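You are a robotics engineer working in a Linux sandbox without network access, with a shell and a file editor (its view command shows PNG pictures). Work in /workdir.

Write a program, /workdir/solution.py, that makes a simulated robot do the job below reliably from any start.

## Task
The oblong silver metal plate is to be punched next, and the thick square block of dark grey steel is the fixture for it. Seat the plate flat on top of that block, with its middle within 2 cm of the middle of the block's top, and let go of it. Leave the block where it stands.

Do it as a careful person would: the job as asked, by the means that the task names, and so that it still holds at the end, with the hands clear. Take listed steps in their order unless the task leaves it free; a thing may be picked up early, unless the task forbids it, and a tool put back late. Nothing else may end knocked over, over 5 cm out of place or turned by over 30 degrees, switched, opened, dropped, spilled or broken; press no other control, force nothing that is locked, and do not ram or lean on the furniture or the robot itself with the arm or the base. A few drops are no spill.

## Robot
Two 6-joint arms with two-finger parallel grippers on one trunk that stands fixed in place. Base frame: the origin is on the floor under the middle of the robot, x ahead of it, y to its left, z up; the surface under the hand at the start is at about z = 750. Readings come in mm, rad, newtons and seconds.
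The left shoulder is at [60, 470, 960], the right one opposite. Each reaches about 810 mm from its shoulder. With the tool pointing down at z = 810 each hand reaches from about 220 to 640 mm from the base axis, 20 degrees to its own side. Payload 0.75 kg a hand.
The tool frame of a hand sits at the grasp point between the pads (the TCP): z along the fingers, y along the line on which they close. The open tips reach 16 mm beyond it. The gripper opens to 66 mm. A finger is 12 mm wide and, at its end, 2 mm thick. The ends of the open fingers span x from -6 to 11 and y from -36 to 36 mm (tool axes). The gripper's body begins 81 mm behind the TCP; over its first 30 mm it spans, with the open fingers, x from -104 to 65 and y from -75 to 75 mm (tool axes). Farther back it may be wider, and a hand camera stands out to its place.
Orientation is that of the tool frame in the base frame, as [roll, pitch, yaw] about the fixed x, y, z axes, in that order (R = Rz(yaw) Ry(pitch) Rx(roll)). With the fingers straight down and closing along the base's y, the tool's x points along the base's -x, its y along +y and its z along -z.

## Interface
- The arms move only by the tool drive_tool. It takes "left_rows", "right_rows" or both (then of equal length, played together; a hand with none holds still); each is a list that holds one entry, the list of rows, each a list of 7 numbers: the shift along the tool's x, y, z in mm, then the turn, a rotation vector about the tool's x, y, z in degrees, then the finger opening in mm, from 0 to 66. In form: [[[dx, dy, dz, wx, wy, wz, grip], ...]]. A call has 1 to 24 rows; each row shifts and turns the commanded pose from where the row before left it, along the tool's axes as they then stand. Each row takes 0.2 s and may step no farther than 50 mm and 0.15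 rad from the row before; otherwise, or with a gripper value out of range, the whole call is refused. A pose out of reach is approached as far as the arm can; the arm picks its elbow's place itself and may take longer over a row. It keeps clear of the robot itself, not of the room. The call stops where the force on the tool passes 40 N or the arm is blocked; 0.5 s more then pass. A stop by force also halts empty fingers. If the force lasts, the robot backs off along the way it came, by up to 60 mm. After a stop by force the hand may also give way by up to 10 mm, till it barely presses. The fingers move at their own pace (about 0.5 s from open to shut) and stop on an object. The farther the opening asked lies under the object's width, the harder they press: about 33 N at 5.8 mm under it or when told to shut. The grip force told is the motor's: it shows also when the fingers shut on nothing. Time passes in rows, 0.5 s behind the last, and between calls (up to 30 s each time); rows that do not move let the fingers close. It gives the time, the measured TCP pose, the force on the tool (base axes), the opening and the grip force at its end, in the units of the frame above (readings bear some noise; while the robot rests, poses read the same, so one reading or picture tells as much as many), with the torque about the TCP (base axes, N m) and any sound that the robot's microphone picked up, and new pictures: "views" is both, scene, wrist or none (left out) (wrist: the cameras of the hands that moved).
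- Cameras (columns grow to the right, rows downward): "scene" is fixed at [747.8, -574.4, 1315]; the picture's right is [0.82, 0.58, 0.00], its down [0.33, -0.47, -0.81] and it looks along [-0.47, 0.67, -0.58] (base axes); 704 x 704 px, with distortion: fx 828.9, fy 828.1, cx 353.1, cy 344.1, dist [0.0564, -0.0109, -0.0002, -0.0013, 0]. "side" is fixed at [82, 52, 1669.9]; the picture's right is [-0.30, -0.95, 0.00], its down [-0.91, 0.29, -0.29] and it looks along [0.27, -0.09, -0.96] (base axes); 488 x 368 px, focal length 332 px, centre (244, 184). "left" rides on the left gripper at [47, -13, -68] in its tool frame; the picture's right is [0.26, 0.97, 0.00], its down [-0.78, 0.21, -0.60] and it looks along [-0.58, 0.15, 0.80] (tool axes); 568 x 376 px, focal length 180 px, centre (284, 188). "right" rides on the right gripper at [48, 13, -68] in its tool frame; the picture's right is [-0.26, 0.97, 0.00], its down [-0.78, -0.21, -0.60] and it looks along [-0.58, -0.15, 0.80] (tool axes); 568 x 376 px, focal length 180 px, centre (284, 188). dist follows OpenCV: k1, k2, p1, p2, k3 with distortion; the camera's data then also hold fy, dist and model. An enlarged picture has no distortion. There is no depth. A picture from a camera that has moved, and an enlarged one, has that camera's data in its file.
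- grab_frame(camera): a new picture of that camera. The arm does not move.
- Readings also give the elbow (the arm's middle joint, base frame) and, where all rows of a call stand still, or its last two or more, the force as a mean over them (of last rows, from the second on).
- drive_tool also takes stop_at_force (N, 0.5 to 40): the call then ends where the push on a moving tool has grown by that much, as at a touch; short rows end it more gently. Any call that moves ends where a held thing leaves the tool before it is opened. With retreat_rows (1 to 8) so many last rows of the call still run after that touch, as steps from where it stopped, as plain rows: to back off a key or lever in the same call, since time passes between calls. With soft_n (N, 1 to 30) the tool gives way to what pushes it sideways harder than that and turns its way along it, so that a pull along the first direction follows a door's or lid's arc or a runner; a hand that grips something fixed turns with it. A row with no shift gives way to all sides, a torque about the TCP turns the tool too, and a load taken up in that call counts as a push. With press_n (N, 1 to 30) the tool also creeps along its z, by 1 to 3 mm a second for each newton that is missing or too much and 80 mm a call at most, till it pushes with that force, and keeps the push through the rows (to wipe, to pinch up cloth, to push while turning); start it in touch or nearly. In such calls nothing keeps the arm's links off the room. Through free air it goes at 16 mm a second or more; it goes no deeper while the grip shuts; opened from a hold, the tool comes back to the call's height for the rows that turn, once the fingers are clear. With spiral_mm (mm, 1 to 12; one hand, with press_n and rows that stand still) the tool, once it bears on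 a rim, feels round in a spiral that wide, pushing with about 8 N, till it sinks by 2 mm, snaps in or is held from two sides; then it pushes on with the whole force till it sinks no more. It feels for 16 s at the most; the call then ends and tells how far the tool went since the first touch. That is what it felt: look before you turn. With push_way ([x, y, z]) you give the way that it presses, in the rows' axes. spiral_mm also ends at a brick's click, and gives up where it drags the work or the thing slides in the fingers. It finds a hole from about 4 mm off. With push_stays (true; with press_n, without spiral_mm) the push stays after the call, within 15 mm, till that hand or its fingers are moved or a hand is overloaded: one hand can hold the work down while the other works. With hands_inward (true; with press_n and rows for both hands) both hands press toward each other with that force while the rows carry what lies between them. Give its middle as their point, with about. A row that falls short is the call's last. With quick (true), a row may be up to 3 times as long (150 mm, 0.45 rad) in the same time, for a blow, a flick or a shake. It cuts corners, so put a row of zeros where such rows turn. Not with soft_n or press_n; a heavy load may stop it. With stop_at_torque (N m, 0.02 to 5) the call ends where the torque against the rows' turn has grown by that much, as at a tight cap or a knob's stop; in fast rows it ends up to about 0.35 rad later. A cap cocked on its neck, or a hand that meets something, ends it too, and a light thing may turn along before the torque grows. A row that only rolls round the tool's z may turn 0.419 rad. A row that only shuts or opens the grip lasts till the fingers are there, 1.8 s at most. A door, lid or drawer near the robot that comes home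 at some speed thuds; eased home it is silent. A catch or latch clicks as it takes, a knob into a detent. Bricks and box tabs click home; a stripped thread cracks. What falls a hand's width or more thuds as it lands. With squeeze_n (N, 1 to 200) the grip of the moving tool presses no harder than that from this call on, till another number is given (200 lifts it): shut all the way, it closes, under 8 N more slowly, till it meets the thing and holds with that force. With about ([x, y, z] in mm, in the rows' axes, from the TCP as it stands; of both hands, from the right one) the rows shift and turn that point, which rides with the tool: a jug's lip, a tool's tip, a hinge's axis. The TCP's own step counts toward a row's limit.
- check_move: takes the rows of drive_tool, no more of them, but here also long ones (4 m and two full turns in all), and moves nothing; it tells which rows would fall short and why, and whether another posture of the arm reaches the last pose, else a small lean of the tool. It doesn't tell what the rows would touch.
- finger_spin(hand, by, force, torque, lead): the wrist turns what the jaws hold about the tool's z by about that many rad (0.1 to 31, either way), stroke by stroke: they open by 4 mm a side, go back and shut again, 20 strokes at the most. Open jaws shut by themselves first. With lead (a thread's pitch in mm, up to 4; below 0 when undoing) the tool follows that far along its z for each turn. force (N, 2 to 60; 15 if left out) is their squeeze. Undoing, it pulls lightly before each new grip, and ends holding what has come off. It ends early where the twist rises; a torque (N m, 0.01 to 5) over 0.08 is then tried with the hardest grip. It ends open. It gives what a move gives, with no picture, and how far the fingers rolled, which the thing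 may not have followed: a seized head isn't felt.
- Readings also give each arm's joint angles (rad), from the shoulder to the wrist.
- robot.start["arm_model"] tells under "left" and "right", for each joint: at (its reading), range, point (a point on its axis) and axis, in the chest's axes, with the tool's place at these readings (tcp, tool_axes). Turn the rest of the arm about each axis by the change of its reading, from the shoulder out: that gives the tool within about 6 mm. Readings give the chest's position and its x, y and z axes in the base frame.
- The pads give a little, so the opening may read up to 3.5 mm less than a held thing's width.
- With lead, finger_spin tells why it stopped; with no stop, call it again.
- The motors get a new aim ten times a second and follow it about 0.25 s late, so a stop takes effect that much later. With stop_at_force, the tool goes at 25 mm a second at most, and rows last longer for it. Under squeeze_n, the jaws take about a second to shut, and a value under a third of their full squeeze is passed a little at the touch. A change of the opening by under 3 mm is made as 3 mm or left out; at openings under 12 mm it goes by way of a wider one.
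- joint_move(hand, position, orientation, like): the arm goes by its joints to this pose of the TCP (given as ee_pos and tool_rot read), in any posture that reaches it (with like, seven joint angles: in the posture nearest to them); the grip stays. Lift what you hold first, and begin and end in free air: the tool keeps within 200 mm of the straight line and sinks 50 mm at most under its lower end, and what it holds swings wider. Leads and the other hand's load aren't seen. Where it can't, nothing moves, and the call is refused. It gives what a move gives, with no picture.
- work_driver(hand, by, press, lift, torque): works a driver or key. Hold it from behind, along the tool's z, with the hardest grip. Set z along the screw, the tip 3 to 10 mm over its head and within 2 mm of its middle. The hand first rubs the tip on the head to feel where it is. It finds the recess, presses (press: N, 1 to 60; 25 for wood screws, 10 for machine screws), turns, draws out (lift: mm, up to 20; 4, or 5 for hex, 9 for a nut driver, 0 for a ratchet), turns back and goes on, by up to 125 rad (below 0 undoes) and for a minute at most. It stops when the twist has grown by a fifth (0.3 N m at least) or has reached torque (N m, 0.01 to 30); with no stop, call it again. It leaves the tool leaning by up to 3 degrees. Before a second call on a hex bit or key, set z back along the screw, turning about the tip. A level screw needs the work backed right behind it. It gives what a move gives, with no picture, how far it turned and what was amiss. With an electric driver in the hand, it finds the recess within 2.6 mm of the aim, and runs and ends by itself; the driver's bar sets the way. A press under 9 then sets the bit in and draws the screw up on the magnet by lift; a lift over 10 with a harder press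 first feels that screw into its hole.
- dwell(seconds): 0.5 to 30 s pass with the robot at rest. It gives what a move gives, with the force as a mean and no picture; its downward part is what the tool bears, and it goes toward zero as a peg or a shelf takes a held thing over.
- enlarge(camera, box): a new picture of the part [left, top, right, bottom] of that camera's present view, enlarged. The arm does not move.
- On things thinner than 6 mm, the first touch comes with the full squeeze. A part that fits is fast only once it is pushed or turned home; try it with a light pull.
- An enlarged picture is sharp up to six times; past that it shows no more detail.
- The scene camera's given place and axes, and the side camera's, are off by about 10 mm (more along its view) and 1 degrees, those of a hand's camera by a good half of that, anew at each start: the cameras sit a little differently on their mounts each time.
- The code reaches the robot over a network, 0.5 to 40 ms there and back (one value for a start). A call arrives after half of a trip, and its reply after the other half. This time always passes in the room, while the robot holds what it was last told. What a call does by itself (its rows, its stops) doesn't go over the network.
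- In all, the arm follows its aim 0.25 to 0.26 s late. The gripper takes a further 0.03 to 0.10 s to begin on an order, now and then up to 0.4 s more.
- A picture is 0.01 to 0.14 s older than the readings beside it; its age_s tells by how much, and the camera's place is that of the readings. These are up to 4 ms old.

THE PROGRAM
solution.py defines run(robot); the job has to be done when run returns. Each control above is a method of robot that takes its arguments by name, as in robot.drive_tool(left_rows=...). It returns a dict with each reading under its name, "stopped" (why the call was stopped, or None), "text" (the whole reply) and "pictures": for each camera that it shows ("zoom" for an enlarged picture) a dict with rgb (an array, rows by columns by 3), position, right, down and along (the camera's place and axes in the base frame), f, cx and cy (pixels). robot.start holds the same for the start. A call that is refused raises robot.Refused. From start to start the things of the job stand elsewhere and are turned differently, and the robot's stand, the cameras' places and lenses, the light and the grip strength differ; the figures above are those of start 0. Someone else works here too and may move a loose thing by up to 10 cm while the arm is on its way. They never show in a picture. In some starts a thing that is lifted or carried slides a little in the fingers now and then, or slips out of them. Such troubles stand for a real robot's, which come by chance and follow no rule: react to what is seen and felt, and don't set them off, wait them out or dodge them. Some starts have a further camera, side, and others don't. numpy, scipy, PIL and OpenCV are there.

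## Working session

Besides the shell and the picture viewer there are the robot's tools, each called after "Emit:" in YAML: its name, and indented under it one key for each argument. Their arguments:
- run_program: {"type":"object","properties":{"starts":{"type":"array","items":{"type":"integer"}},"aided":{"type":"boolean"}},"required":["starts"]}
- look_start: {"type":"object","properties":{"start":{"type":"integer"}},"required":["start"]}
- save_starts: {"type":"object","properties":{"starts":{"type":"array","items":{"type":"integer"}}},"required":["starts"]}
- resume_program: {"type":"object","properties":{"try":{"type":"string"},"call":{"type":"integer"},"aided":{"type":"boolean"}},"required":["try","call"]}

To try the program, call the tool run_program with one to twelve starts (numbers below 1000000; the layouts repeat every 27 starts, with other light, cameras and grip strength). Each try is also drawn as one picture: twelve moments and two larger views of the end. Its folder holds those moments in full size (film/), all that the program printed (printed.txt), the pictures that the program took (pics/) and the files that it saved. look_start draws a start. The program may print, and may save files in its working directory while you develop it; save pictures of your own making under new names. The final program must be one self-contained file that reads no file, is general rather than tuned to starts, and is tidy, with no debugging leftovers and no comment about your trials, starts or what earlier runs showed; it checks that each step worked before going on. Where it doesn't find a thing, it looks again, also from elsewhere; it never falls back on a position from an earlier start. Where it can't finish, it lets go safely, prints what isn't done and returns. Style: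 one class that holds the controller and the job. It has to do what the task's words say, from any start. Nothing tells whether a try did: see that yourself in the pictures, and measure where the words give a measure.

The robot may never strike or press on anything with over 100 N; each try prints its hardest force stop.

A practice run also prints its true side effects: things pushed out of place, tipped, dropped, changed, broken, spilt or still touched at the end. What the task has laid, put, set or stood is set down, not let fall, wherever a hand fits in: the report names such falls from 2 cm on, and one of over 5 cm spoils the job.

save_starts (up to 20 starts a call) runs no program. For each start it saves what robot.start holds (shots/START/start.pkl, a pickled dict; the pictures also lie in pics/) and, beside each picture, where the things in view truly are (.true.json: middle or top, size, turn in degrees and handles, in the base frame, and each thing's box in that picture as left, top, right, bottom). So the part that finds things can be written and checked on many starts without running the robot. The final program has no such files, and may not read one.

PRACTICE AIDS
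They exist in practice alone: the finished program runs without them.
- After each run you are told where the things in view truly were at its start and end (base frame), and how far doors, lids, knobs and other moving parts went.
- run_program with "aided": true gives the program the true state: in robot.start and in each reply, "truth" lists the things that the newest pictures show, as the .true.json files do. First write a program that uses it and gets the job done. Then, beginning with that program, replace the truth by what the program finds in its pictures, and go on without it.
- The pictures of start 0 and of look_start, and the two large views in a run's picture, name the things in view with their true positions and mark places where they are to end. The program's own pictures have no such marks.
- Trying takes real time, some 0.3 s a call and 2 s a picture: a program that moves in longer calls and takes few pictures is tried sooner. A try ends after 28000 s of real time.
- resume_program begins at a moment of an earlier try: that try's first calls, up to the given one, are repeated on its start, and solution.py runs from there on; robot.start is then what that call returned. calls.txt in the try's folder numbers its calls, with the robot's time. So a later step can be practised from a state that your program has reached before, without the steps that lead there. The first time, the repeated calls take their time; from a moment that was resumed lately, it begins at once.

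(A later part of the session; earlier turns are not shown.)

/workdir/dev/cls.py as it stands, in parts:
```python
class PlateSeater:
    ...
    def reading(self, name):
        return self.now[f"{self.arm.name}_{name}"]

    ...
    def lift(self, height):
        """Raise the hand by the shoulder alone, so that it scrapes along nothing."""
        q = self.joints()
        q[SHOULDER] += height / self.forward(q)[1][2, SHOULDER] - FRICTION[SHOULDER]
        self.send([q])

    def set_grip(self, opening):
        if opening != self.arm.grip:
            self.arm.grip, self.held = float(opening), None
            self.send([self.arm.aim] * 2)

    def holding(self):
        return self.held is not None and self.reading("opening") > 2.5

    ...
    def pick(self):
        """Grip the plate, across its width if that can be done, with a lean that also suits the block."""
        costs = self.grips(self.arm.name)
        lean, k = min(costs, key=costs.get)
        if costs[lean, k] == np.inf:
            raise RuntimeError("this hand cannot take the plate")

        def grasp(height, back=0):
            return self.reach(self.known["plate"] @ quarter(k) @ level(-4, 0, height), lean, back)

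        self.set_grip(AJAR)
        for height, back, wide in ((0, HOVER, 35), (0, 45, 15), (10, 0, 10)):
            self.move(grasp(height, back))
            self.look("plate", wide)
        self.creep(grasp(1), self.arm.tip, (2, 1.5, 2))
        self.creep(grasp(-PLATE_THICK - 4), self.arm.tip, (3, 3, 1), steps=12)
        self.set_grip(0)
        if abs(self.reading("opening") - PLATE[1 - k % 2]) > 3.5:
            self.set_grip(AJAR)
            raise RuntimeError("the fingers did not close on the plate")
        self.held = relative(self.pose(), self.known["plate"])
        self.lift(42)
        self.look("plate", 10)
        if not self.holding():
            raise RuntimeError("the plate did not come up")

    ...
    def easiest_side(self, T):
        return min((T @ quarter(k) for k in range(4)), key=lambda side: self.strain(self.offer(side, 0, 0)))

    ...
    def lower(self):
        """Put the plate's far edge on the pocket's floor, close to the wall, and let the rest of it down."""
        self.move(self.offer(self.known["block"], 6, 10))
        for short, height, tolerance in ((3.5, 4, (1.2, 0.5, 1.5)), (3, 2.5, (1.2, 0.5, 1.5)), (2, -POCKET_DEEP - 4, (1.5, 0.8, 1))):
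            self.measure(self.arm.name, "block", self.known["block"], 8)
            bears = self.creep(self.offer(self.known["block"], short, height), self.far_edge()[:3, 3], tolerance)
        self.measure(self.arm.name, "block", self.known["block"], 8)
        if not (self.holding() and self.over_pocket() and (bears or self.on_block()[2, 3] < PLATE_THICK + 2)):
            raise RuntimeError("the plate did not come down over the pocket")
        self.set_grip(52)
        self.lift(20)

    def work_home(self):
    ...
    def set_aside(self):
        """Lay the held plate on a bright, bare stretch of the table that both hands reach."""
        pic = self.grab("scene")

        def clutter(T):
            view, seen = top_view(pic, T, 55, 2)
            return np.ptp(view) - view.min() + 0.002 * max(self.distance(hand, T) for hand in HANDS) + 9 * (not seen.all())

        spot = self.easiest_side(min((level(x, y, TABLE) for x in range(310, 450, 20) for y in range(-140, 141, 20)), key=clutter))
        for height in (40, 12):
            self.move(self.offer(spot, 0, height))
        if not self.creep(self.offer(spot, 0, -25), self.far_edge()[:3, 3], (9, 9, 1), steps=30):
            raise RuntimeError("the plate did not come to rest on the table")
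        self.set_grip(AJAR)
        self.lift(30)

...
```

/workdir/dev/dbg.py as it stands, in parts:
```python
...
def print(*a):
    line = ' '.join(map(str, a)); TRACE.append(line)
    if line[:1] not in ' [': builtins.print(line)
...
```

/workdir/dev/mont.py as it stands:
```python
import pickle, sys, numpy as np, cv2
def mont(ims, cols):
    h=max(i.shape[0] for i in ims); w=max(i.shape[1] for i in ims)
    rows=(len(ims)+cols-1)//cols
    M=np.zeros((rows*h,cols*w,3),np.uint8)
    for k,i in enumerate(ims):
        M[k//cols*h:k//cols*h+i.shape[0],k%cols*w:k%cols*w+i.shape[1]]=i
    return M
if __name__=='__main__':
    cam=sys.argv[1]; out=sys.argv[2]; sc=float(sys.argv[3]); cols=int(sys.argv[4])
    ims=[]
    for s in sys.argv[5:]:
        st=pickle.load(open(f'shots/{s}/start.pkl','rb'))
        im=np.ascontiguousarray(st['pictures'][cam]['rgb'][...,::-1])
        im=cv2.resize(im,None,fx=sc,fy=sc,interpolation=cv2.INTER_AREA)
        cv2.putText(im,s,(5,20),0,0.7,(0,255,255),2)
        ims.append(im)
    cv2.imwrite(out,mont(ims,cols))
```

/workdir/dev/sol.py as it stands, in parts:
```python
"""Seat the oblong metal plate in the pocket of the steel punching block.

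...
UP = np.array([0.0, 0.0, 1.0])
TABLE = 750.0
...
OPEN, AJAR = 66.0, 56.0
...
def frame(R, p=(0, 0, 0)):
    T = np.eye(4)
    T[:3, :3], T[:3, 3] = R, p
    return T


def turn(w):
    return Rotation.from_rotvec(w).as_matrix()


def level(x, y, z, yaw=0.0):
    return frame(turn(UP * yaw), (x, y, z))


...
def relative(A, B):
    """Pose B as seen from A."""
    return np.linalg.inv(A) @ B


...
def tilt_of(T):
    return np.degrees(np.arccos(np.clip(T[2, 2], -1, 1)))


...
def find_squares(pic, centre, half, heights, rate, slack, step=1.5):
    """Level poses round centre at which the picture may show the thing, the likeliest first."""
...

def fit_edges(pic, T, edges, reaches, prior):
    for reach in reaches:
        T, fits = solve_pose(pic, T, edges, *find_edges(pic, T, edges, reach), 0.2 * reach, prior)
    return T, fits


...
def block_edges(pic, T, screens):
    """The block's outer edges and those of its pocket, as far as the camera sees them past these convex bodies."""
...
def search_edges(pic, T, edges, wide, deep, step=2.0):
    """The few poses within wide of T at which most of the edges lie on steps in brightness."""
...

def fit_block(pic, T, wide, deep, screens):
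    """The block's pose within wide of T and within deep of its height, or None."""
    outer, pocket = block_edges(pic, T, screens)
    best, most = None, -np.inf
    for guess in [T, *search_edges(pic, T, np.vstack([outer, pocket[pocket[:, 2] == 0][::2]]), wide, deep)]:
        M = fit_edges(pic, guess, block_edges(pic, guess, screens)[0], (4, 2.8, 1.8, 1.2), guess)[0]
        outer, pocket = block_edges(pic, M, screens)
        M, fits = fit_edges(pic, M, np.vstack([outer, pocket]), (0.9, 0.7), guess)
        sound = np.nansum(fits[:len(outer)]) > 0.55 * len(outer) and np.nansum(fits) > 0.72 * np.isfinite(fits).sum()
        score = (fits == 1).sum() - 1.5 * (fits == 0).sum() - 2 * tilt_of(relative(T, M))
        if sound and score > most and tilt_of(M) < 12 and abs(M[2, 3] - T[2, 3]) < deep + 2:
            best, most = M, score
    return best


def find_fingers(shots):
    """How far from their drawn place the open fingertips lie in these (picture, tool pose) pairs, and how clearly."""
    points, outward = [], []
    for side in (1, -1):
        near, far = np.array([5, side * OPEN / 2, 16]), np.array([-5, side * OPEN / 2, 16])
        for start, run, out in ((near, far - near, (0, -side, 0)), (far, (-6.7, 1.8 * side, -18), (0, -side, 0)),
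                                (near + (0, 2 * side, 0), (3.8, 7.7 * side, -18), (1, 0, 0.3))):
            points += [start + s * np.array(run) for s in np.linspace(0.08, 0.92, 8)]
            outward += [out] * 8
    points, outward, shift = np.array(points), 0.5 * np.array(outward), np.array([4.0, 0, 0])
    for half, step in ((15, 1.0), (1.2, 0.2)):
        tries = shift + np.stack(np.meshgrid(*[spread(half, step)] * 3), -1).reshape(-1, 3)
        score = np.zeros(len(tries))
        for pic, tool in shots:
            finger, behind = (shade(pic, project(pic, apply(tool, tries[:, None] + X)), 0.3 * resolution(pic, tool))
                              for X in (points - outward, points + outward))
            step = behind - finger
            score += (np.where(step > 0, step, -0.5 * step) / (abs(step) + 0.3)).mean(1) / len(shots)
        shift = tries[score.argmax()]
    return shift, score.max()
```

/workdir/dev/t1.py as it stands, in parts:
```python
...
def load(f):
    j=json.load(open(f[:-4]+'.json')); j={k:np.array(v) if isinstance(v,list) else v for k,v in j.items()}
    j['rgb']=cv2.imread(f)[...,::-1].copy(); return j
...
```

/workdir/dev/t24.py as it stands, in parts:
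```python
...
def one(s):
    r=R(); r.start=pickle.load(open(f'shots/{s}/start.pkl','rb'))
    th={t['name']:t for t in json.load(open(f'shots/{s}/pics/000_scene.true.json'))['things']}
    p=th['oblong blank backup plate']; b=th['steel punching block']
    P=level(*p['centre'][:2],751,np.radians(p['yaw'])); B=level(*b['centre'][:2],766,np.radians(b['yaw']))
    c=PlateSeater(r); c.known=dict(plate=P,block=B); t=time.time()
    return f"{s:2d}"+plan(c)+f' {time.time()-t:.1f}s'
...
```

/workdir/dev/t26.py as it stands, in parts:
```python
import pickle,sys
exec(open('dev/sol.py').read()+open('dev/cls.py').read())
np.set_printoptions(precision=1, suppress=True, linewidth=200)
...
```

View /workdir/dev/m1.png

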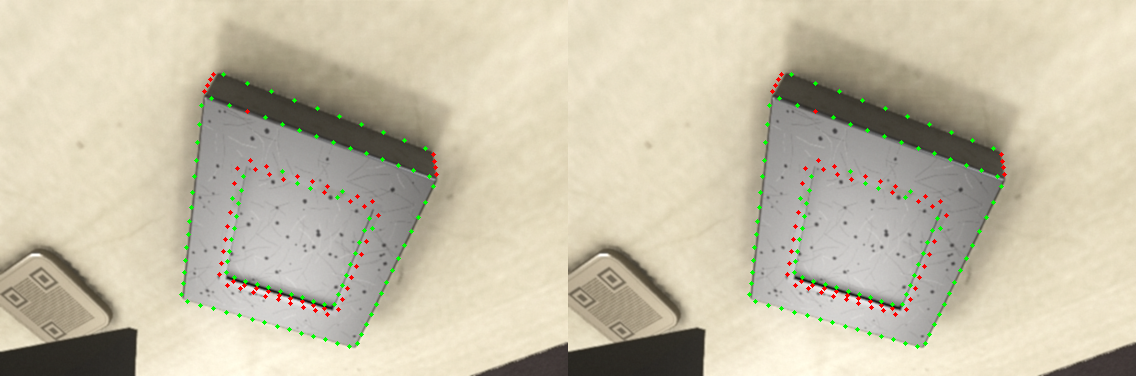

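```bash
cd /workdir; cat > dev/t27.py <<'E'
import pickle,sys,glob
exec(open('dev/sol.py').read()+open('dev/cls.py').read())
np.set_printoptions(precision=2, suppress=True, linewidth=200)
def stats(pic,T,wide):
    outer,pocket=block_edges(pic,T,[]); res=[]
    for guess in [T]+search_edges(pic, T, np.vstack([outer, pocket[pocket[:, 2] == 0][::2]]), wide, wide+4):
        M = fit_edges(pic, guess, block_edges(pic, guess, [])[0], (4, 2.8, 1.8, 1.2), guess)[0]
        outer, pocket = block_edges(pic, M, [])
        M, fits = fit_edges(pic, M, np.vstack([outer, pocket]), (0.9, 0.7), guess)
        o,p=fits[:len(outer)],fits[len(outer):]
        if tilt_of(M)<12 and abs(M[2,3]-T[2,3])<wide+6: res.append((np.nansum(o)/len(o),np.nansum(p)/len(p),M))
    return max(res,key=lambda r:r[0]+r[1]) if res else (0,0,T)
def one(a):
    name,pic,T,wide,c=a
    o,p,M=stats(pic,T,wide); return name,o,p,np.linalg.norm(M[:2,3]-c[:2])<45
cases=[]
for f in sorted(glob.glob('runs/01[1-4]*/log.pkl')):
    seen=set()
    for l in pickle.load(open(f,'rb')):
        b=l['truth'].get('steel punching block'); p=l['truth'].get('oblong blank backup plate')
        if l.get('grab') or not b: continue
        T=l['guess']; key=(l['cam'],*np.round(T[:2,3]/15),l['radius'])
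        if key in seen: continue
        seen.add(key); far=np.linalg.norm(T[:2,3]-b['centre'][:2])>60
        if l['radius']==66 and (far or np.linalg.norm(np.subtract(p['centre'],b['centre']))>70): cases.append((f[5:-8]+':'+l['tag']+l['cam'][0],l['pic'],T,14,np.array(b['centre'])))
# false candidates from unzoomed wrist pictures
n=0
for f in sorted(glob.glob('runs/01[34]*/log.pkl')):
    for l in pickle.load(open(f,'rb')):
        if l.get('grab') and n<14:
            n+=1; b=l['truth']['steel punching block']
            for T in islice(find_squares(l['pic'],(450,0),400,[770,750],rate_block,4.5),5):
                if np.linalg.norm(T[:2,3]-b['centre'][:2])>70: cases.append(('raw'+l['cam'][0],l['pic'],T,14,np.array(b['centre'])))
from multiprocessing import Pool
cv2.setNumThreads(1)
res=Pool(2).map(one,cases)
t=[r for r in res if r[3]]; f=[r for r in res if not r[3]]
print(len(t),len(f))
print('true',[(r[0][4:],round(float(r[1]),2),round(float(r[2]),2)) for r in sorted(t,key=lambda r:r[1]+r[2])[:8]])
print('false',[(r[0],round(float(r[1]),2),round(float(r[2]),2)) for r in sorted(f,key=lambda r:-r[1]-r[2])[:10]])
E
time python3 dev/t27.py
```

```text
34 62
true [('start7:73l', 0.88, 0.42), ('start8:80l', 0.92, 0.62), ('start22:9r', 0.89, 0.7), ('start17:9l', 0.82, 0.78), ('start17:9l', 0.93, 0.73), ('start8:58l', 0.93, 0.79), ('start26:8r', 0.95, 0.79), ('start8:8r', 0.95, 0.79)]
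false [('raws', 0.95, 0.62), ('raws', 0.91, 0.64), ('raws', 0.88, 0.65), ('raws', 0.84, 0.65), ('raws', 0.92, 0.56), ('raws', 0.74, 0.72), ('raws', 0.84, 0.6), ('raws', 0.77, 0.58), ('raws', 0.83, 0.52), ('rawl', 0.83, 0.49)]
real	0m30.035s
user	0m41.889s
sys	0m3.520s
```

```bash
cd /workdir; cat >> dev/t27.py <<'E'
print('false zoomed',sum(r[0][:3]!='raw' for r in f),[(r[0][4:],round(float(r[1]),2),round(float(r[2]),2)) for r in sorted(f,key=lambda r:-r[1]-0.4*r[2]) if r[0][:3]!='raw'][:6])
E
python3 dev/t27.py | tail -1
python3 - <<'E'
s=open('dev/sol.py').read()
a=s.index('def fit_block'); b=s.index('def find_fingers')
s=s[:a]+'''def fit_block(pic, T, wide, deep, screens):
    """The block's pose within wide of T and within deep of its height, or None."""
    outer, pocket = block_edges(pic, T, screens)
    if len(outer) < FEWEST_EDGES:
        return None
    best, most = None, -np.inf
    for guess in [T, *search_edges(pic, T, np.vstack([outer, pocket[pocket[:, 2] == 0][::2]]), wide, deep)]:
        M = fit_edges(pic, guess, block_edges(pic, guess, screens)[0], (4, 2.8, 1.8, 1.2), guess)[0]
        outer, pocket = block_edges(pic, M, screens)
        M, fits = fit_edges(pic, M, np.vstack([outer, pocket]), (0.9, 0.7), guess)
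        weights = np.r_[np.ones(len(outer)), np.full(len(pocket), 0.4)]  # glare can wash the pocket's edges out
        good, bad = weights @ (fits == 1), weights @ (fits == 0)
        sound = np.nansum(fits[:len(outer)]) > max(0.55 * len(outer), FEWEST_EDGES) and good > 2.1 * bad
        score = good - 1.5 * bad - 2 * tilt_of(relative(T, M))
        if sound and score > most and tilt_of(M) < 12 and abs(M[2, 3] - T[2, 3]) < deep + 2:
            best, most = M, score
    return best


'''+s[b:]
s=s.replace('''def fit_edges(pic, T, edges, reaches, prior):
    for reach in reaches:
''','''def fit_edges(pic, T, edges, reaches, prior):
    fits = np.zeros(len(edges))
    for reach in reaches if len(edges) >= FEWEST_EDGES else ():
''')
s=s.replace('''46.4
''','''46.4
FEWEST_EDGES = 18  # edge points that a fit needs
''',1)
open('dev/sol.py','w').write(s)
c=open('dev/cls.py').read()
def rep(a,b,n=1):
    global c
    assert c.count(a)==n,(c.count(a),a)
    c=c.replace(a,b)
rep('''        spot = self.easiest_side(min((level(x, y, TABLE) for x in range(310, 450, 20) for y in range(-140, 141, 20)), key=clutter))
''','''        spot = min((level(x, y, TABLE) for x in range(310, 450, 20) for y in range(-140, 141, 20)), key=clutter)
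        spot = self.easiest_side(spot @ frame(turn(np.cross(UP, self.known["block"][:3, 2]))))
''')
rep('''        self.set_grip(52)
        self.lift(20)
''','''        self.let_go()
''')
rep('''        self.set_grip(AJAR)
        self.lift(30)
''','''        self.let_go()
''')
rep('''    def holding(self):''','''    def let_go(self):
        self.set_grip(np.round(self.reading("opening")) + 8)
        self.lift(25)

    def holding(self):''')
rep("for height in (40, 12):","for height in (40, 10):")
open('dev/cls.py','w').write(c)
E
python3 dev/t22.py 011_start17,011_start13,011_start22,011_start26 17:31 | awk '{print $1,$2,$3,$4,$5,$6}' | tr '\n' ';' | cut -c1-1500
```

```text
false zoomed 6 [('start17:333l', 0.66, 0.54), ('start17:334l', 0.59, 0.49), ('start17:332l', 0.62, 0.36), ('start17:331l', 0.5, 0.44), ('start7:74l', 0.45, 0.19), ('start17:330l', 0.42, 0.24)]
17 31 [255.6 153.6 767.2] [-60.7;17 82 [255. 153.5 766.6] [-60.7;17 84 [255.2 153. 767.3] [-60.8;17 139 [255.5 153.5 766.8] [-60.7;17 141 [255.3 152.9 767.1] [-60.6;17 145 [255.5 152.1 767. ];17 194 [255.4 153.5 767.2] [-60.8;17 244 [255.5 153.5 767.1] [-60.7;17 246 [255.2 153. 767.1] [-60.8;17 251 [255.4 153. 766.7] [-61.;17 328 [255.7 153.5 766.5] [-60.6;17 335 [255.8 153.6 766.4] [29.4;17 337 [257.1 146.9 767.8] [-151.1;17 339 [256.8 147.6 767.4] [-151.;17 347 [256.6 147.6 767.5] [-150.5;17 350 [256.6 147.2 767.2] [-150.4;17 366 [256.7 146.9 767.9] [-150.9;17 371 [255.2 155.7 766.9] [-59.5;13 91 [340.6 143.1 764.7] [-141.1;13 93 [340.7 142. 765.1] [-140.8;13 99 [340.3 141.9 765.1] [-140.9;13 100 [340.4 141.9 765.1] [-140.8;13 117 [340.2 141.9 765.1] [-140.7;22 96 [347.9 -21.6 767.6] [88.8;22 98 [348. -20.6 767.7] [89.3;22 105 [348. -20.5 767.9] [89.3;22 107 [348. -20.7 767.9] [89.3;22 124 [348.8 -17. 767.9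] [88.9;22 129 [359.5 -22.7 768.3] [87.7;22 154 [361.5 -19.2 768. ];26 32 [313.3 125.8 768.4] [72.5;26 34 [312.5 125.4 768.5] [72.5;26 37 [312.4 125.7 768.4] [72.6;26 39 [312.6 125.6 768.2] [72.2;26 49 [312.5 125.4 767.9] [72.4;26 54 [313.3 127.3 768.5] [72.4;26 78 [313.3 127.2 768.3] [72.4;
```

```bash
cd /workdir && wc -l dev/sol.py dev/cls.py dev/dbg.py && cat dev/sol.py
```

```text
  362 dev/sol.py
  447 dev/cls.py
   78 dev/dbg.py
  887 total
"""Seat the oblong metal plate in the pocket of the steel punching block.

Lengths are in mm. A pose is a 4 x 4 matrix in the base frame; that of the plate or the block sits at the middle
of its top. An edge model is an array whose rows hold a point, the edge's direction, its normal, and the sign of
the step in brightness along that normal (0: either).
"""
from itertools import islice
from types import SimpleNamespace

import cv2
import numpy as np
from scipy.ndimage import gaussian_filter1d
from scipy.spatial import Delaunay
from scipy.spatial.transform import Rotation

UP = np.array([0.0, 0.0, 1.0])
TABLE = 750.0
PLATE, PLATE_THICK, ENGRAVED = np.array([40.0, 41.5]), 4.5, 29.3
FINDERS = np.array([[-10.3, 10.3, 0], [10.3, 10.3, 0], [10.3, -10.3, 0]])  # the three squares engraved on the plate
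RINGS = ((4.35, 1), (3.07, -1), (1.72, 1))
BLOCK, BLOCK_HIGH, POCKET, POCKET_DEEP, POCKET_BORDER = 72.0, 20.0, 42.0, 2.5, 46.4
FEWEST_EDGES = 18  # edge points that a fit needs

HANDS = ("left", "right")
JOINTS = [0, 1, 3, 4, 5, 6]  # waist, shoulder, elbow, forearm roll, wrist pitch, wrist roll
SHOULDER, ELBOW, FOREARM, WRIST_PITCH = 1, 2, 3, 4
FRICTION = np.array([2, 15, 5, 4, 4, 4]) * 1e-3  # how far a moving joint trails its aim, rad
WRIST = (0, 0, -200)  # where the wrist's axes meet, tool frame
FINGERTIP = np.array([5.0, 0.0, 16.0])  # the corner that a leaning hand touches with, tool frame
PLATE_BODY = np.array([[x, y, z] for x in (-21.2, 21.2) for y in (-22, 22) for z in (0, -PLATE_THICK)])
FINGER_BODY = np.array([[x, y, z] for xs, ys, z in (((-7, 7), (-1.5, 3.5), 17), ((-24, 17), (-1.5, 24), -29)) for x in xs for y in ys])
GRIPPER_BODY = np.array([[x, y, z] for x in (-104, -20, 65) for y in range(-75, 76, 25) for z in (-81, -111)])
PLINTH_FRONT, PLINTH_TOP = 181.0, 825.0  # the robot's own base plate
LEANS = np.radians([0, 10, 15, 20, 25, 30, 35, 40, 45])
FINE_STRAIN = 1.3  # beyond this an arm is too stretched for seating the plate
CLEAR_LEANS = np.radians([14, 34])  # outside these the hand's camera has a poor view of the block
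DIP = np.radians(6)  # how far the plate's far edge hangs as it is lowered
FINGERS_DOWN = np.diag([-1.0, 1.0, -1.0, 1.0])
OPEN, AJAR = 66.0, 56.0
HOVER = 100.0


def frame(R, p=(0, 0, 0)):
    T = np.eye(4)
    T[:3, :3], T[:3, 3] = R, p
    return T


def turn(w):
    return Rotation.from_rotvec(w).as_matrix()


def level(x, y, z, yaw=0.0):
    return frame(turn(UP * yaw), (x, y, z))


def quarter(k):
    return level(0, 0, 0, k * np.pi / 2)


def pitched(angle):
    """The turn that dips the x axis by this angle."""
    return frame(turn([0, angle, 0]))


def apply(T, X):
    return np.asarray(X, float) @ T[:3, :3].T + T[:3, 3]


def relative(A, B):
    """Pose B as seen from A."""
    return np.linalg.inv(A) @ B


def difference(A, B):
    """The shift and the turn, in base axes, that take pose B to pose A."""
    return np.r_[A[:3, 3] - B[:3, 3], Rotation.from_matrix(A[:3, :3] @ B[:3, :3].T).as_rotvec()]


def apart(A, B):
    return np.linalg.norm(A[:2, 3] - B[:2, 3])


def yaw_of(T):
    return np.arctan2(T[1, 0], T[0, 0])


def tilt_of(T):
    return np.degrees(np.arccos(np.clip(T[2, 2], -1, 1)))


def squared(T, like):
    """T, turned by quarters to face most nearly as the other pose does."""
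    return T @ quarter(round(yaw_of(relative(T, like)) / (np.pi / 2)))


def damped_step(J, wanted, weights, costs):
    """The change of the joints that gives most of the wanted motion for the least of their own."""
    J = J * weights[:, None]
    return np.linalg.solve(J.T @ J + np.diag(costs ** 2.0), J.T @ (weights * wanted))


def spread(half, step):
    return np.arange(-round(half / step), round(half / step) + 1) * step


def project(pic, X):
    d = np.asarray(X) - pic["position"]
    depth = d @ pic["along"]
    x, y = d @ pic["right"] / np.maximum(depth, 5), d @ pic["down"] / np.maximum(depth, 5)
    if pic.get("dist") is not None:
        k1, k2, p1, p2, k3 = pic["dist"]
        r = np.minimum(x * x + y * y, 1.0)
        x, y = x * k + 2 * p1 * x * y + p2 * (r + 2 * x * x), y * k + 2 * p2 * x * y + p1 * (r + 2 * y * y)
    uv = np.stack([pic["cx"] - 0.5 + pic["f"] * x, pic["cy"] - 0.5 + pic.get("fy", pic["f"]) * y], -1)
    return np.where(depth[..., None] < 5, -1e4, uv)


def inside(pic, uv):
    return ((uv >= 1) & (uv <= np.array(pic["rgb"].shape[1::-1]) - 2)).all(-1)


def camera_pose(pic):
    return frame(np.stack([pic["right"], pic["down"], pic["along"]], 1), pic["position"])


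def resolution(pic, T):
    """Pixels per millimetre at T."""
    return pic["f"] / max((T[:3, 3] - pic["position"]) @ pic["along"], 5)


def shade(pic, uv, blur):
    """The logarithm of the brightness at these pixels."""
    grey = pic["rgb"].mean(2, dtype=np.float32)
    if blur > 0.4:
        grey = cv2.GaussianBlur(grey, (0, 0), min(blur, 12))
    return np.log(cv2.remap(grey, uv.astype(np.float32), None, cv2.INTER_LINEAR, borderMode=cv2.BORDER_REPLICATE) + 15)


def top_view(pic, T, half, step):
    """The plane z = 0 of T as the picture shows it, rows along y and columns along x, and where it is in view."""
    x, y = np.meshgrid(spread(half, step), spread(half, step))
    uv = project(pic, apply(T, np.stack([x, y, 0 * x], -1)))
    return shade(pic, uv, 0.35 * step * resolution(pic, T)), inside(pic, uv)


def variance(view, size):
    return np.maximum(cv2.blur(view ** 2, (size, size)) - cv2.blur(view, (size, size)) ** 2, 0)


def side_steps(view, step, half, span, slack):
    """For a square round each pixel: the fall and the rise in brightness going outward over each of its sides."""
    steps, long, thick, shift = [], round(2 * span / step) | 1, 2 * round(slack / step) + 1, round(half / step)
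    for axis, order, size, kernel in ((1, (1, 0), (1, long), (1, thick)), (0, (0, 1), (long, 1), (thick, 1))):
        slope = cv2.blur(cv2.Sobel(view, cv2.CV_32F, *order, scale=0.25), size)
        rising, falling = (cv2.dilate(s, np.ones(kernel, np.uint8)) for s in (slope, -slope))
        steps += [np.roll([falling, rising], -shift, axis + 1), np.roll([rising, falling], shift, axis + 1)]
    return np.maximum(steps, 0)


def rate_plate(views, step, slack):
    """How much each pixel of a top view looks like the middle of a small even square with a darker field on it."""
    sides = side_steps(views[0], step, PLATE.mean() / 2, 13, slack)
    edges = np.vstack([np.maximum(sides[:, 0], 0.5 * sides[:, 1]), side_steps(views[0], step, ENGRAVED / 2, 13, 1.5)[:, 1]])
    return (edges / (edges + 0.03)).prod(0) ** 0.25 * np.exp(-variance(views[0], 21) / 0.2 ** 2)


def rate_block(views, step, slack):
    """How much each pixel looks like the middle of an even, darker box with a pocket, in views at its top and its foot."""
    sides = np.maximum(side_steps(views[0], step, BLOCK / 2, 30, slack), 0.7 * side_steps(views[1], step, BLOCK / 2, 30, slack))
    edge, pocket = np.maximum(0.5 * sides[:, 0], sides[:, 1]), side_steps(views[0], step, POCKET / 2, 18, slack).max(1)
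    shape = (edge / (edge + 0.2)).prod(0) ** 0.25 * (0.5 + (pocket / (pocket + 0.02)).mean(0))
    return shape * (0.2 + np.exp(-variance(views[0], 41) / 0.3 ** 2))


def find_squares(pic, centre, half, heights, rate, slack, step=1.5):
    """Level poses round centre at which the picture may show the thing, the likeliest first."""
    views, seen = zip(*(top_view(pic, level(*centre, z), half, step) for z in heights))
    n, found, best = len(views[0]), [], []
    for yaw in range(0, 90, 5):
        M = cv2.getRotationMatrix2D(((n - 1) / 2,) * 2, yaw, 1)
        rating = rate([cv2.warpAffine(view, M, (n, n), borderMode=cv2.BORDER_REPLICATE) for view in views], step, slack)
        rating *= cv2.warpAffine(seen[0].astype(np.float32), M, (n, n))
        peaks = np.argwhere((rating == cv2.dilate(rating, np.ones((9, 9), np.uint8))) & (rating > 0.1))
        for row, column in sorted(peaks, key=lambda peak: -rating[tuple(peak)])[:40]:
            spot = (np.array([column, row]) - (n - 1) / 2) * step
            found.append((rating[row, column], level(*centre, heights[0], np.radians(yaw)) @ level(*spot, 0)))
    for _, T in sorted(found, key=lambda candidate: -candidate[0]):
        if all(apart(T, other) > 16 for other in best):
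            best.append(T)
            yield T


def square_edges(half, z, count, sign, span=0.85, centre=(0, 0)):
    rows = []
    for normal in np.array([[1, 0], [0, 1], [-1, 0], [0, -1]]):
        along = np.array([-normal[1], normal[0]])
        for s in np.linspace(-span, span, count):
            rows.append([*(centre + (normal + s * along) * half), z, *along, 0, *normal, 0, sign])
    return np.array(rows, float)


def find_edges(pic, T, edges, reach):
    """For each edge point: how far along its normal the picture's edge lies, and how strong it is (nan: not in view)."""
    res = resolution(pic, T)
    step = max(reach / 16, 0.35 / res)
    s = spread(reach + 3.5 * step, step)
    point, along, normal = (edges[:, None, None, i:i + 3] for i in (0, 3, 6))
    uv = project(pic, apply(T, point + s[:, None] * normal + np.linspace(-0.6, 0.6, 5)[:, None, None] * along))
    line = shade(pic, uv.reshape(len(edges), -1, 2), 0.5 * step * res).reshape(len(edges), 5, -1).mean(1)
    line = gaussian_filter1d(line, 1.0, axis=1)
    rise = line[:, 4:] - line[:, :-4]
    rise = np.where(edges[:, 9:] == 0, abs(rise), rise * edges[:, 9:])
    before, here, after, s = rise[:, :-2], rise[:, 1:-1], rise[:, 2:], s[3:-3]
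    strength = np.where((here >= before) & (here > after), np.maximum(here, 0), 0)
    offset = s + step * np.clip(0.5 * (before - after) / np.minimum(before - 2 * here + after, -1e-9), -1, 1)
    best = np.arange(len(edges)), np.argmax(np.sqrt(strength) * np.exp(-0.7 * (s / reach) ** 2), 1)
    return offset[best], np.where(inside(pic, uv).all((1, 2)), strength[best], np.nan)


def solve_pose(pic, T, edges, offset, strength, scale, prior):
    """Move T till the edges lie at these offsets. Also gives 1 for each edge that fits, 0 or nan for the others."""
    points, res = edges[:, :3] + offset[:, None] * edges[:, 6:9], resolution(pic, T)
    target = project(pic, apply(T, points))
    along = project(pic, apply(T, points + 0.1 * edges[:, 3:6])) - target
    normal = along[:, ::-1] * [1, -1] / (np.linalg.norm(along, axis=1, keepdims=True) + 1e-9)

    def misses(x):
        M = T @ frame(turn(x[:3] / 30), x[3:])
        miss = ((project(pic, apply(M, edges[:, :3])) - target) * normal).sum(1) / max(scale * res, 0.5)
        return M, np.r_[miss, 10 * np.cross(M[:3, 2], prior[:3, 2]), 0.05 * (M[:3, 3] - prior[:3, 3])]

    x, n = np.zeros(6), len(edges)
    M, miss = misses(x)
    J = np.stack([misses(d)[1] - miss for d in np.eye(6) * 0.01], 1) / 0.01
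    for soft in (5, 2.5, 1.5, 1, 1):
        weight = np.r_[np.clip(np.nan_to_num(strength) / 0.04, 0, 1) / (1 + (miss[:n] / soft) ** 2) ** 1.5, np.ones(6)]
        x -= np.linalg.solve(J.T @ (J * weight[:, None]) + 1e-3 * np.eye(6), J.T @ (weight * miss))
        M, miss = misses(x)
    return M, np.where(np.isnan(strength), np.nan, (abs(miss[:n]) < 2) & (strength > 0.012))


def fit_edges(pic, T, edges, reaches, prior):
    fits = np.zeros(len(edges))
    for reach in reaches if len(edges) >= FEWEST_EDGES else ():
        T, fits = solve_pose(pic, T, edges, *find_edges(pic, T, edges, reach), 0.2 * reach, prior)
    return T, fits


def fit_plate(pic, T, wide, step=0.3):
    """The plate's pose within wide of T, from its three engraved squares, or None."""
    d = np.maximum.outer(abs(spread(5, step)), abs(spread(5, step)))
    finder = cv2.GaussianBlur(-sum(sign * (d < half) for half, sign in RINGS).astype(np.float32), (0, 0), 0.8)
    view, seen = top_view(pic, T, wide + 18, step)
    match = cv2.matchTemplate(view, finder, cv2.TM_CCOEFF_NORMED) * seen[len(d) // 2:-(len(d) // 2), len(d) // 2:-(len(d) // 2)]
    match = np.pad(match, 50)
    near = cv2.dilate(match, np.ones((17, 17), np.uint8))
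    corners = [np.round(apply(quarter(k), FINDERS)[:, 1::-1] / step).astype(int) for k in range(4)]
    total = np.array([np.prod([np.roll(np.maximum(near, 0), -c, (0, 1)) for c in three], 0) for three in corners])
    k, *middle = np.unravel_index(total.argmax(), total.shape)
    if total.max() < 0.25 ** 3:
        return None
    spots = []
    for row, column in middle + corners[k]:
        peak = cv2.minMaxLoc(match[row - 8:row + 9, column - 8:column + 9])[3]
        spots.append([*(np.array([column - 8, row - 8]) + peak - (len(match) - 1) / 2) * step, 0])
    across = np.subtract(spots[1], spots[0]) + turn(UP * -np.pi / 2) @ np.subtract(spots[1], spots[2])
    guess = level(*np.mean(spots[::2], 0), np.arctan2(across[1], across[0]))
    marks = np.vstack([square_edges(half, 0, 3, sign, 0.55, c[:2]) for c in FINDERS for half, sign in RINGS])
    shifts = np.repeat(apply(np.linalg.inv(guess), spots) - FINDERS, len(marks) // 3, 0)
    prior = T @ guess
    T = solve_pose(pic, prior, marks, (shifts * marks[:, 6:9]).sum(1), np.ones(len(marks)), 0.4, prior)[0]
    T, fits = fit_edges(pic, T, marks, (0.9, 0.7, 0.5, 0.4), prior)
    return T if np.nansum(fits) > 0.88 * len(marks) and tilt_of(T) < 50 else None


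def block_edges(pic, T, screens):
    """The block's outer edges and those of its pocket, as far as the camera sees them past these convex bodies."""
    eye, half = apply(np.linalg.inv(T), pic["position"]), BLOCK / 2
    foot = square_edges(half, -BLOCK_HIGH, 10, 0, 0.93)
    outer = [square_edges(half - 0.15, -0.15, 14, 0, 0.93), foot[foot[:, 6:9] @ eye > half + 0.15 * eye[2]]]
    for corner in np.array([[1, 1, 0], [1, -1, 0], [-1, 1, 0], [-1, -1, 0]]) * half:
        if (np.sign(corner) * eye > half + 0.15 * eye[2]).any():
            across = np.cross(UP, corner - eye)
            outer.append([[*(corner - z * UP), *UP, *across / np.linalg.norm(across), 0] for z in np.linspace(3, 17, 4)])
    lip, floor = square_edges(POCKET / 2, 0, 9, 0), square_edges(POCKET / 2, -POCKET_DEEP, 9, -1)
    facing = POCKET / 2 - lip[:, 6:9] @ eye > 0.35 * eye[2]
    lip[facing, 9] = 1
    groups = [np.vstack(outer), np.vstack([square_edges(POCKET_BORDER / 2, 0, 9, 1), lip, floor[facing]])]
    for corners in screens:
        outline = Delaunay(project(pic, corners))
        groups = [edges[outline.find_simplex(project(pic, apply(T, edges[:, :3]))) < 0] for edges in groups]
    return groups


def search_edges(pic, T, edges, wide, deep, step=2.0):
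    """The few poses within wide of T at which most of the edges lie on steps in brightness."""
    sigma = max(0.55 * step * resolution(pic, T), 0.6)
    grey = cv2.GaussianBlur(np.log(pic["rgb"].mean(2, dtype=np.float32) + 15), (0, 0), sigma)
    slope = np.dstack([cv2.Sobel(grey, cv2.CV_32F, *order, scale=0.3 * sigma) for order in ((1, 0), (0, 1))])
    along = project(pic, apply(T, edges[:, :3] + 0.1 * edges[:, 3:6])) - project(pic, apply(T, edges[:, :3]))
    along /= np.linalg.norm(along, axis=1, keepdims=True) + 1e-9
    distance = np.linalg.norm(T[:3, 3] - pic["position"])
    ray = (T[:3, 3] - pic["position"]) / distance
    side = np.cross(ray, pic["down"]) / np.linalg.norm(np.cross(ray, pic["down"]))
    shifts = np.stack(np.meshgrid(spread(wide, step), spread(wide, step), spread(wide + 4, step * distance / 45)), -1)
    shifts = shifts.reshape(-1, 3) @ np.array([side, np.cross(ray, side), ray])
    shifts = shifts[abs(shifts[:, 2]) <= deep]
    found, best = [], []
    for yaw in spread(0.12, step / 35):
        M = T @ level(0, 0, 0, yaw)
        g = cv2.remap(slope, project(pic, apply(M, edges[:, :3]) + shifts[:, None]).astype(np.float32), None, cv2.INTER_LINEAR)
        rise = abs(g[..., 0] * along[:, 1] - g[..., 1] * along[:, 0]) - abs((g * along).sum(2))
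        score = (np.maximum(rise, 0) / (abs(rise) + 0.25)).mean(1)
        found += [(score[i], level(*shifts[i]) @ M) for i in np.argsort(-score)[:100]]
    for _, M in sorted(found, key=lambda candidate: -candidate[0]):
        spots = project(pic, apply(M, edges[::7, :3]))
        if len(best) < 4 and all(abs(spots - other).max() > 5 * sigma for _, other in best):
            best.append((M, spots))
    return [M for M, _ in best]


def fit_block(pic, T, wide, deep, screens):
    """The block's pose within wide of T and within deep of its height, or None."""
    outer, pocket = block_edges(pic, T, screens)
    if len(outer) < FEWEST_EDGES:
        return None
    best, most = None, -np.inf
    for guess in [T, *search_edges(pic, T, np.vstack([outer, pocket[pocket[:, 2] == 0][::2]]), wide, deep)]:
        M = fit_edges(pic, guess, block_edges(pic, guess, screens)[0], (4, 2.8, 1.8, 1.2), guess)[0]
        outer, pocket = block_edges(pic, M, screens)
        M, fits = fit_edges(pic, M, np.vstack([outer, pocket]), (0.9, 0.7), guess)
        weights = np.r_[np.ones(len(outer)), np.full(len(pocket), 0.4)]  # glare can wash the pocket's edges out
        good, bad = weights @ (fits == 1), weights @ (fits == 0)
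        sound = np.nansum(fits[:len(outer)]) > max(0.55 * len(outer), FEWEST_EDGES) and good > 2.1 * bad
        score = good - 1.5 * bad - 2 * tilt_of(relative(T, M))
        if sound and score > most and tilt_of(M) < 12 and abs(M[2, 3] - T[2, 3]) < deep + 2:
            best, most = M, score
    return best


def find_fingers(shots):
    """How far from their drawn place the open fingertips lie in these (picture, tool pose) pairs, and how clearly."""
    points, outward = [], []
    for side in (1, -1):
        near, far = np.array([5, side * OPEN / 2, 16]), np.array([-5, side * OPEN / 2, 16])
        for start, run, out in ((near, far - near, (0, -side, 0)), (far, (-6.7, 1.8 * side, -18), (0, -side, 0)),
                                (near + (0, 2 * side, 0), (3.8, 7.7 * side, -18), (1, 0, 0.3))):
            points += [start + s * np.array(run) for s in np.linspace(0.08, 0.92, 8)]
            outward += [out] * 8
    points, outward, shift = np.array(points), 0.5 * np.array(outward), np.array([4.0, 0, 0])
    for half, step in ((15, 1.0), (1.2, 0.2)):
        tries = shift + np.stack(np.meshgrid(*[spread(half, step)] * 3), -1).reshape(-1, 3)
        score = np.zeros(len(tries))
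        for pic, tool in shots:
            finger, behind = (shade(pic, project(pic, apply(tool, tries[:, None] + X)), 0.3 * resolution(pic, tool))
                              for X in (points - outward, points + outward))
            step = behind - finger
            score += (np.where(step > 0, step, -0.5 * step) / (abs(step) + 0.3)).mean(1) / len(shots)
        shift = tries[score.argmax()]
    return shift, score.max()
```

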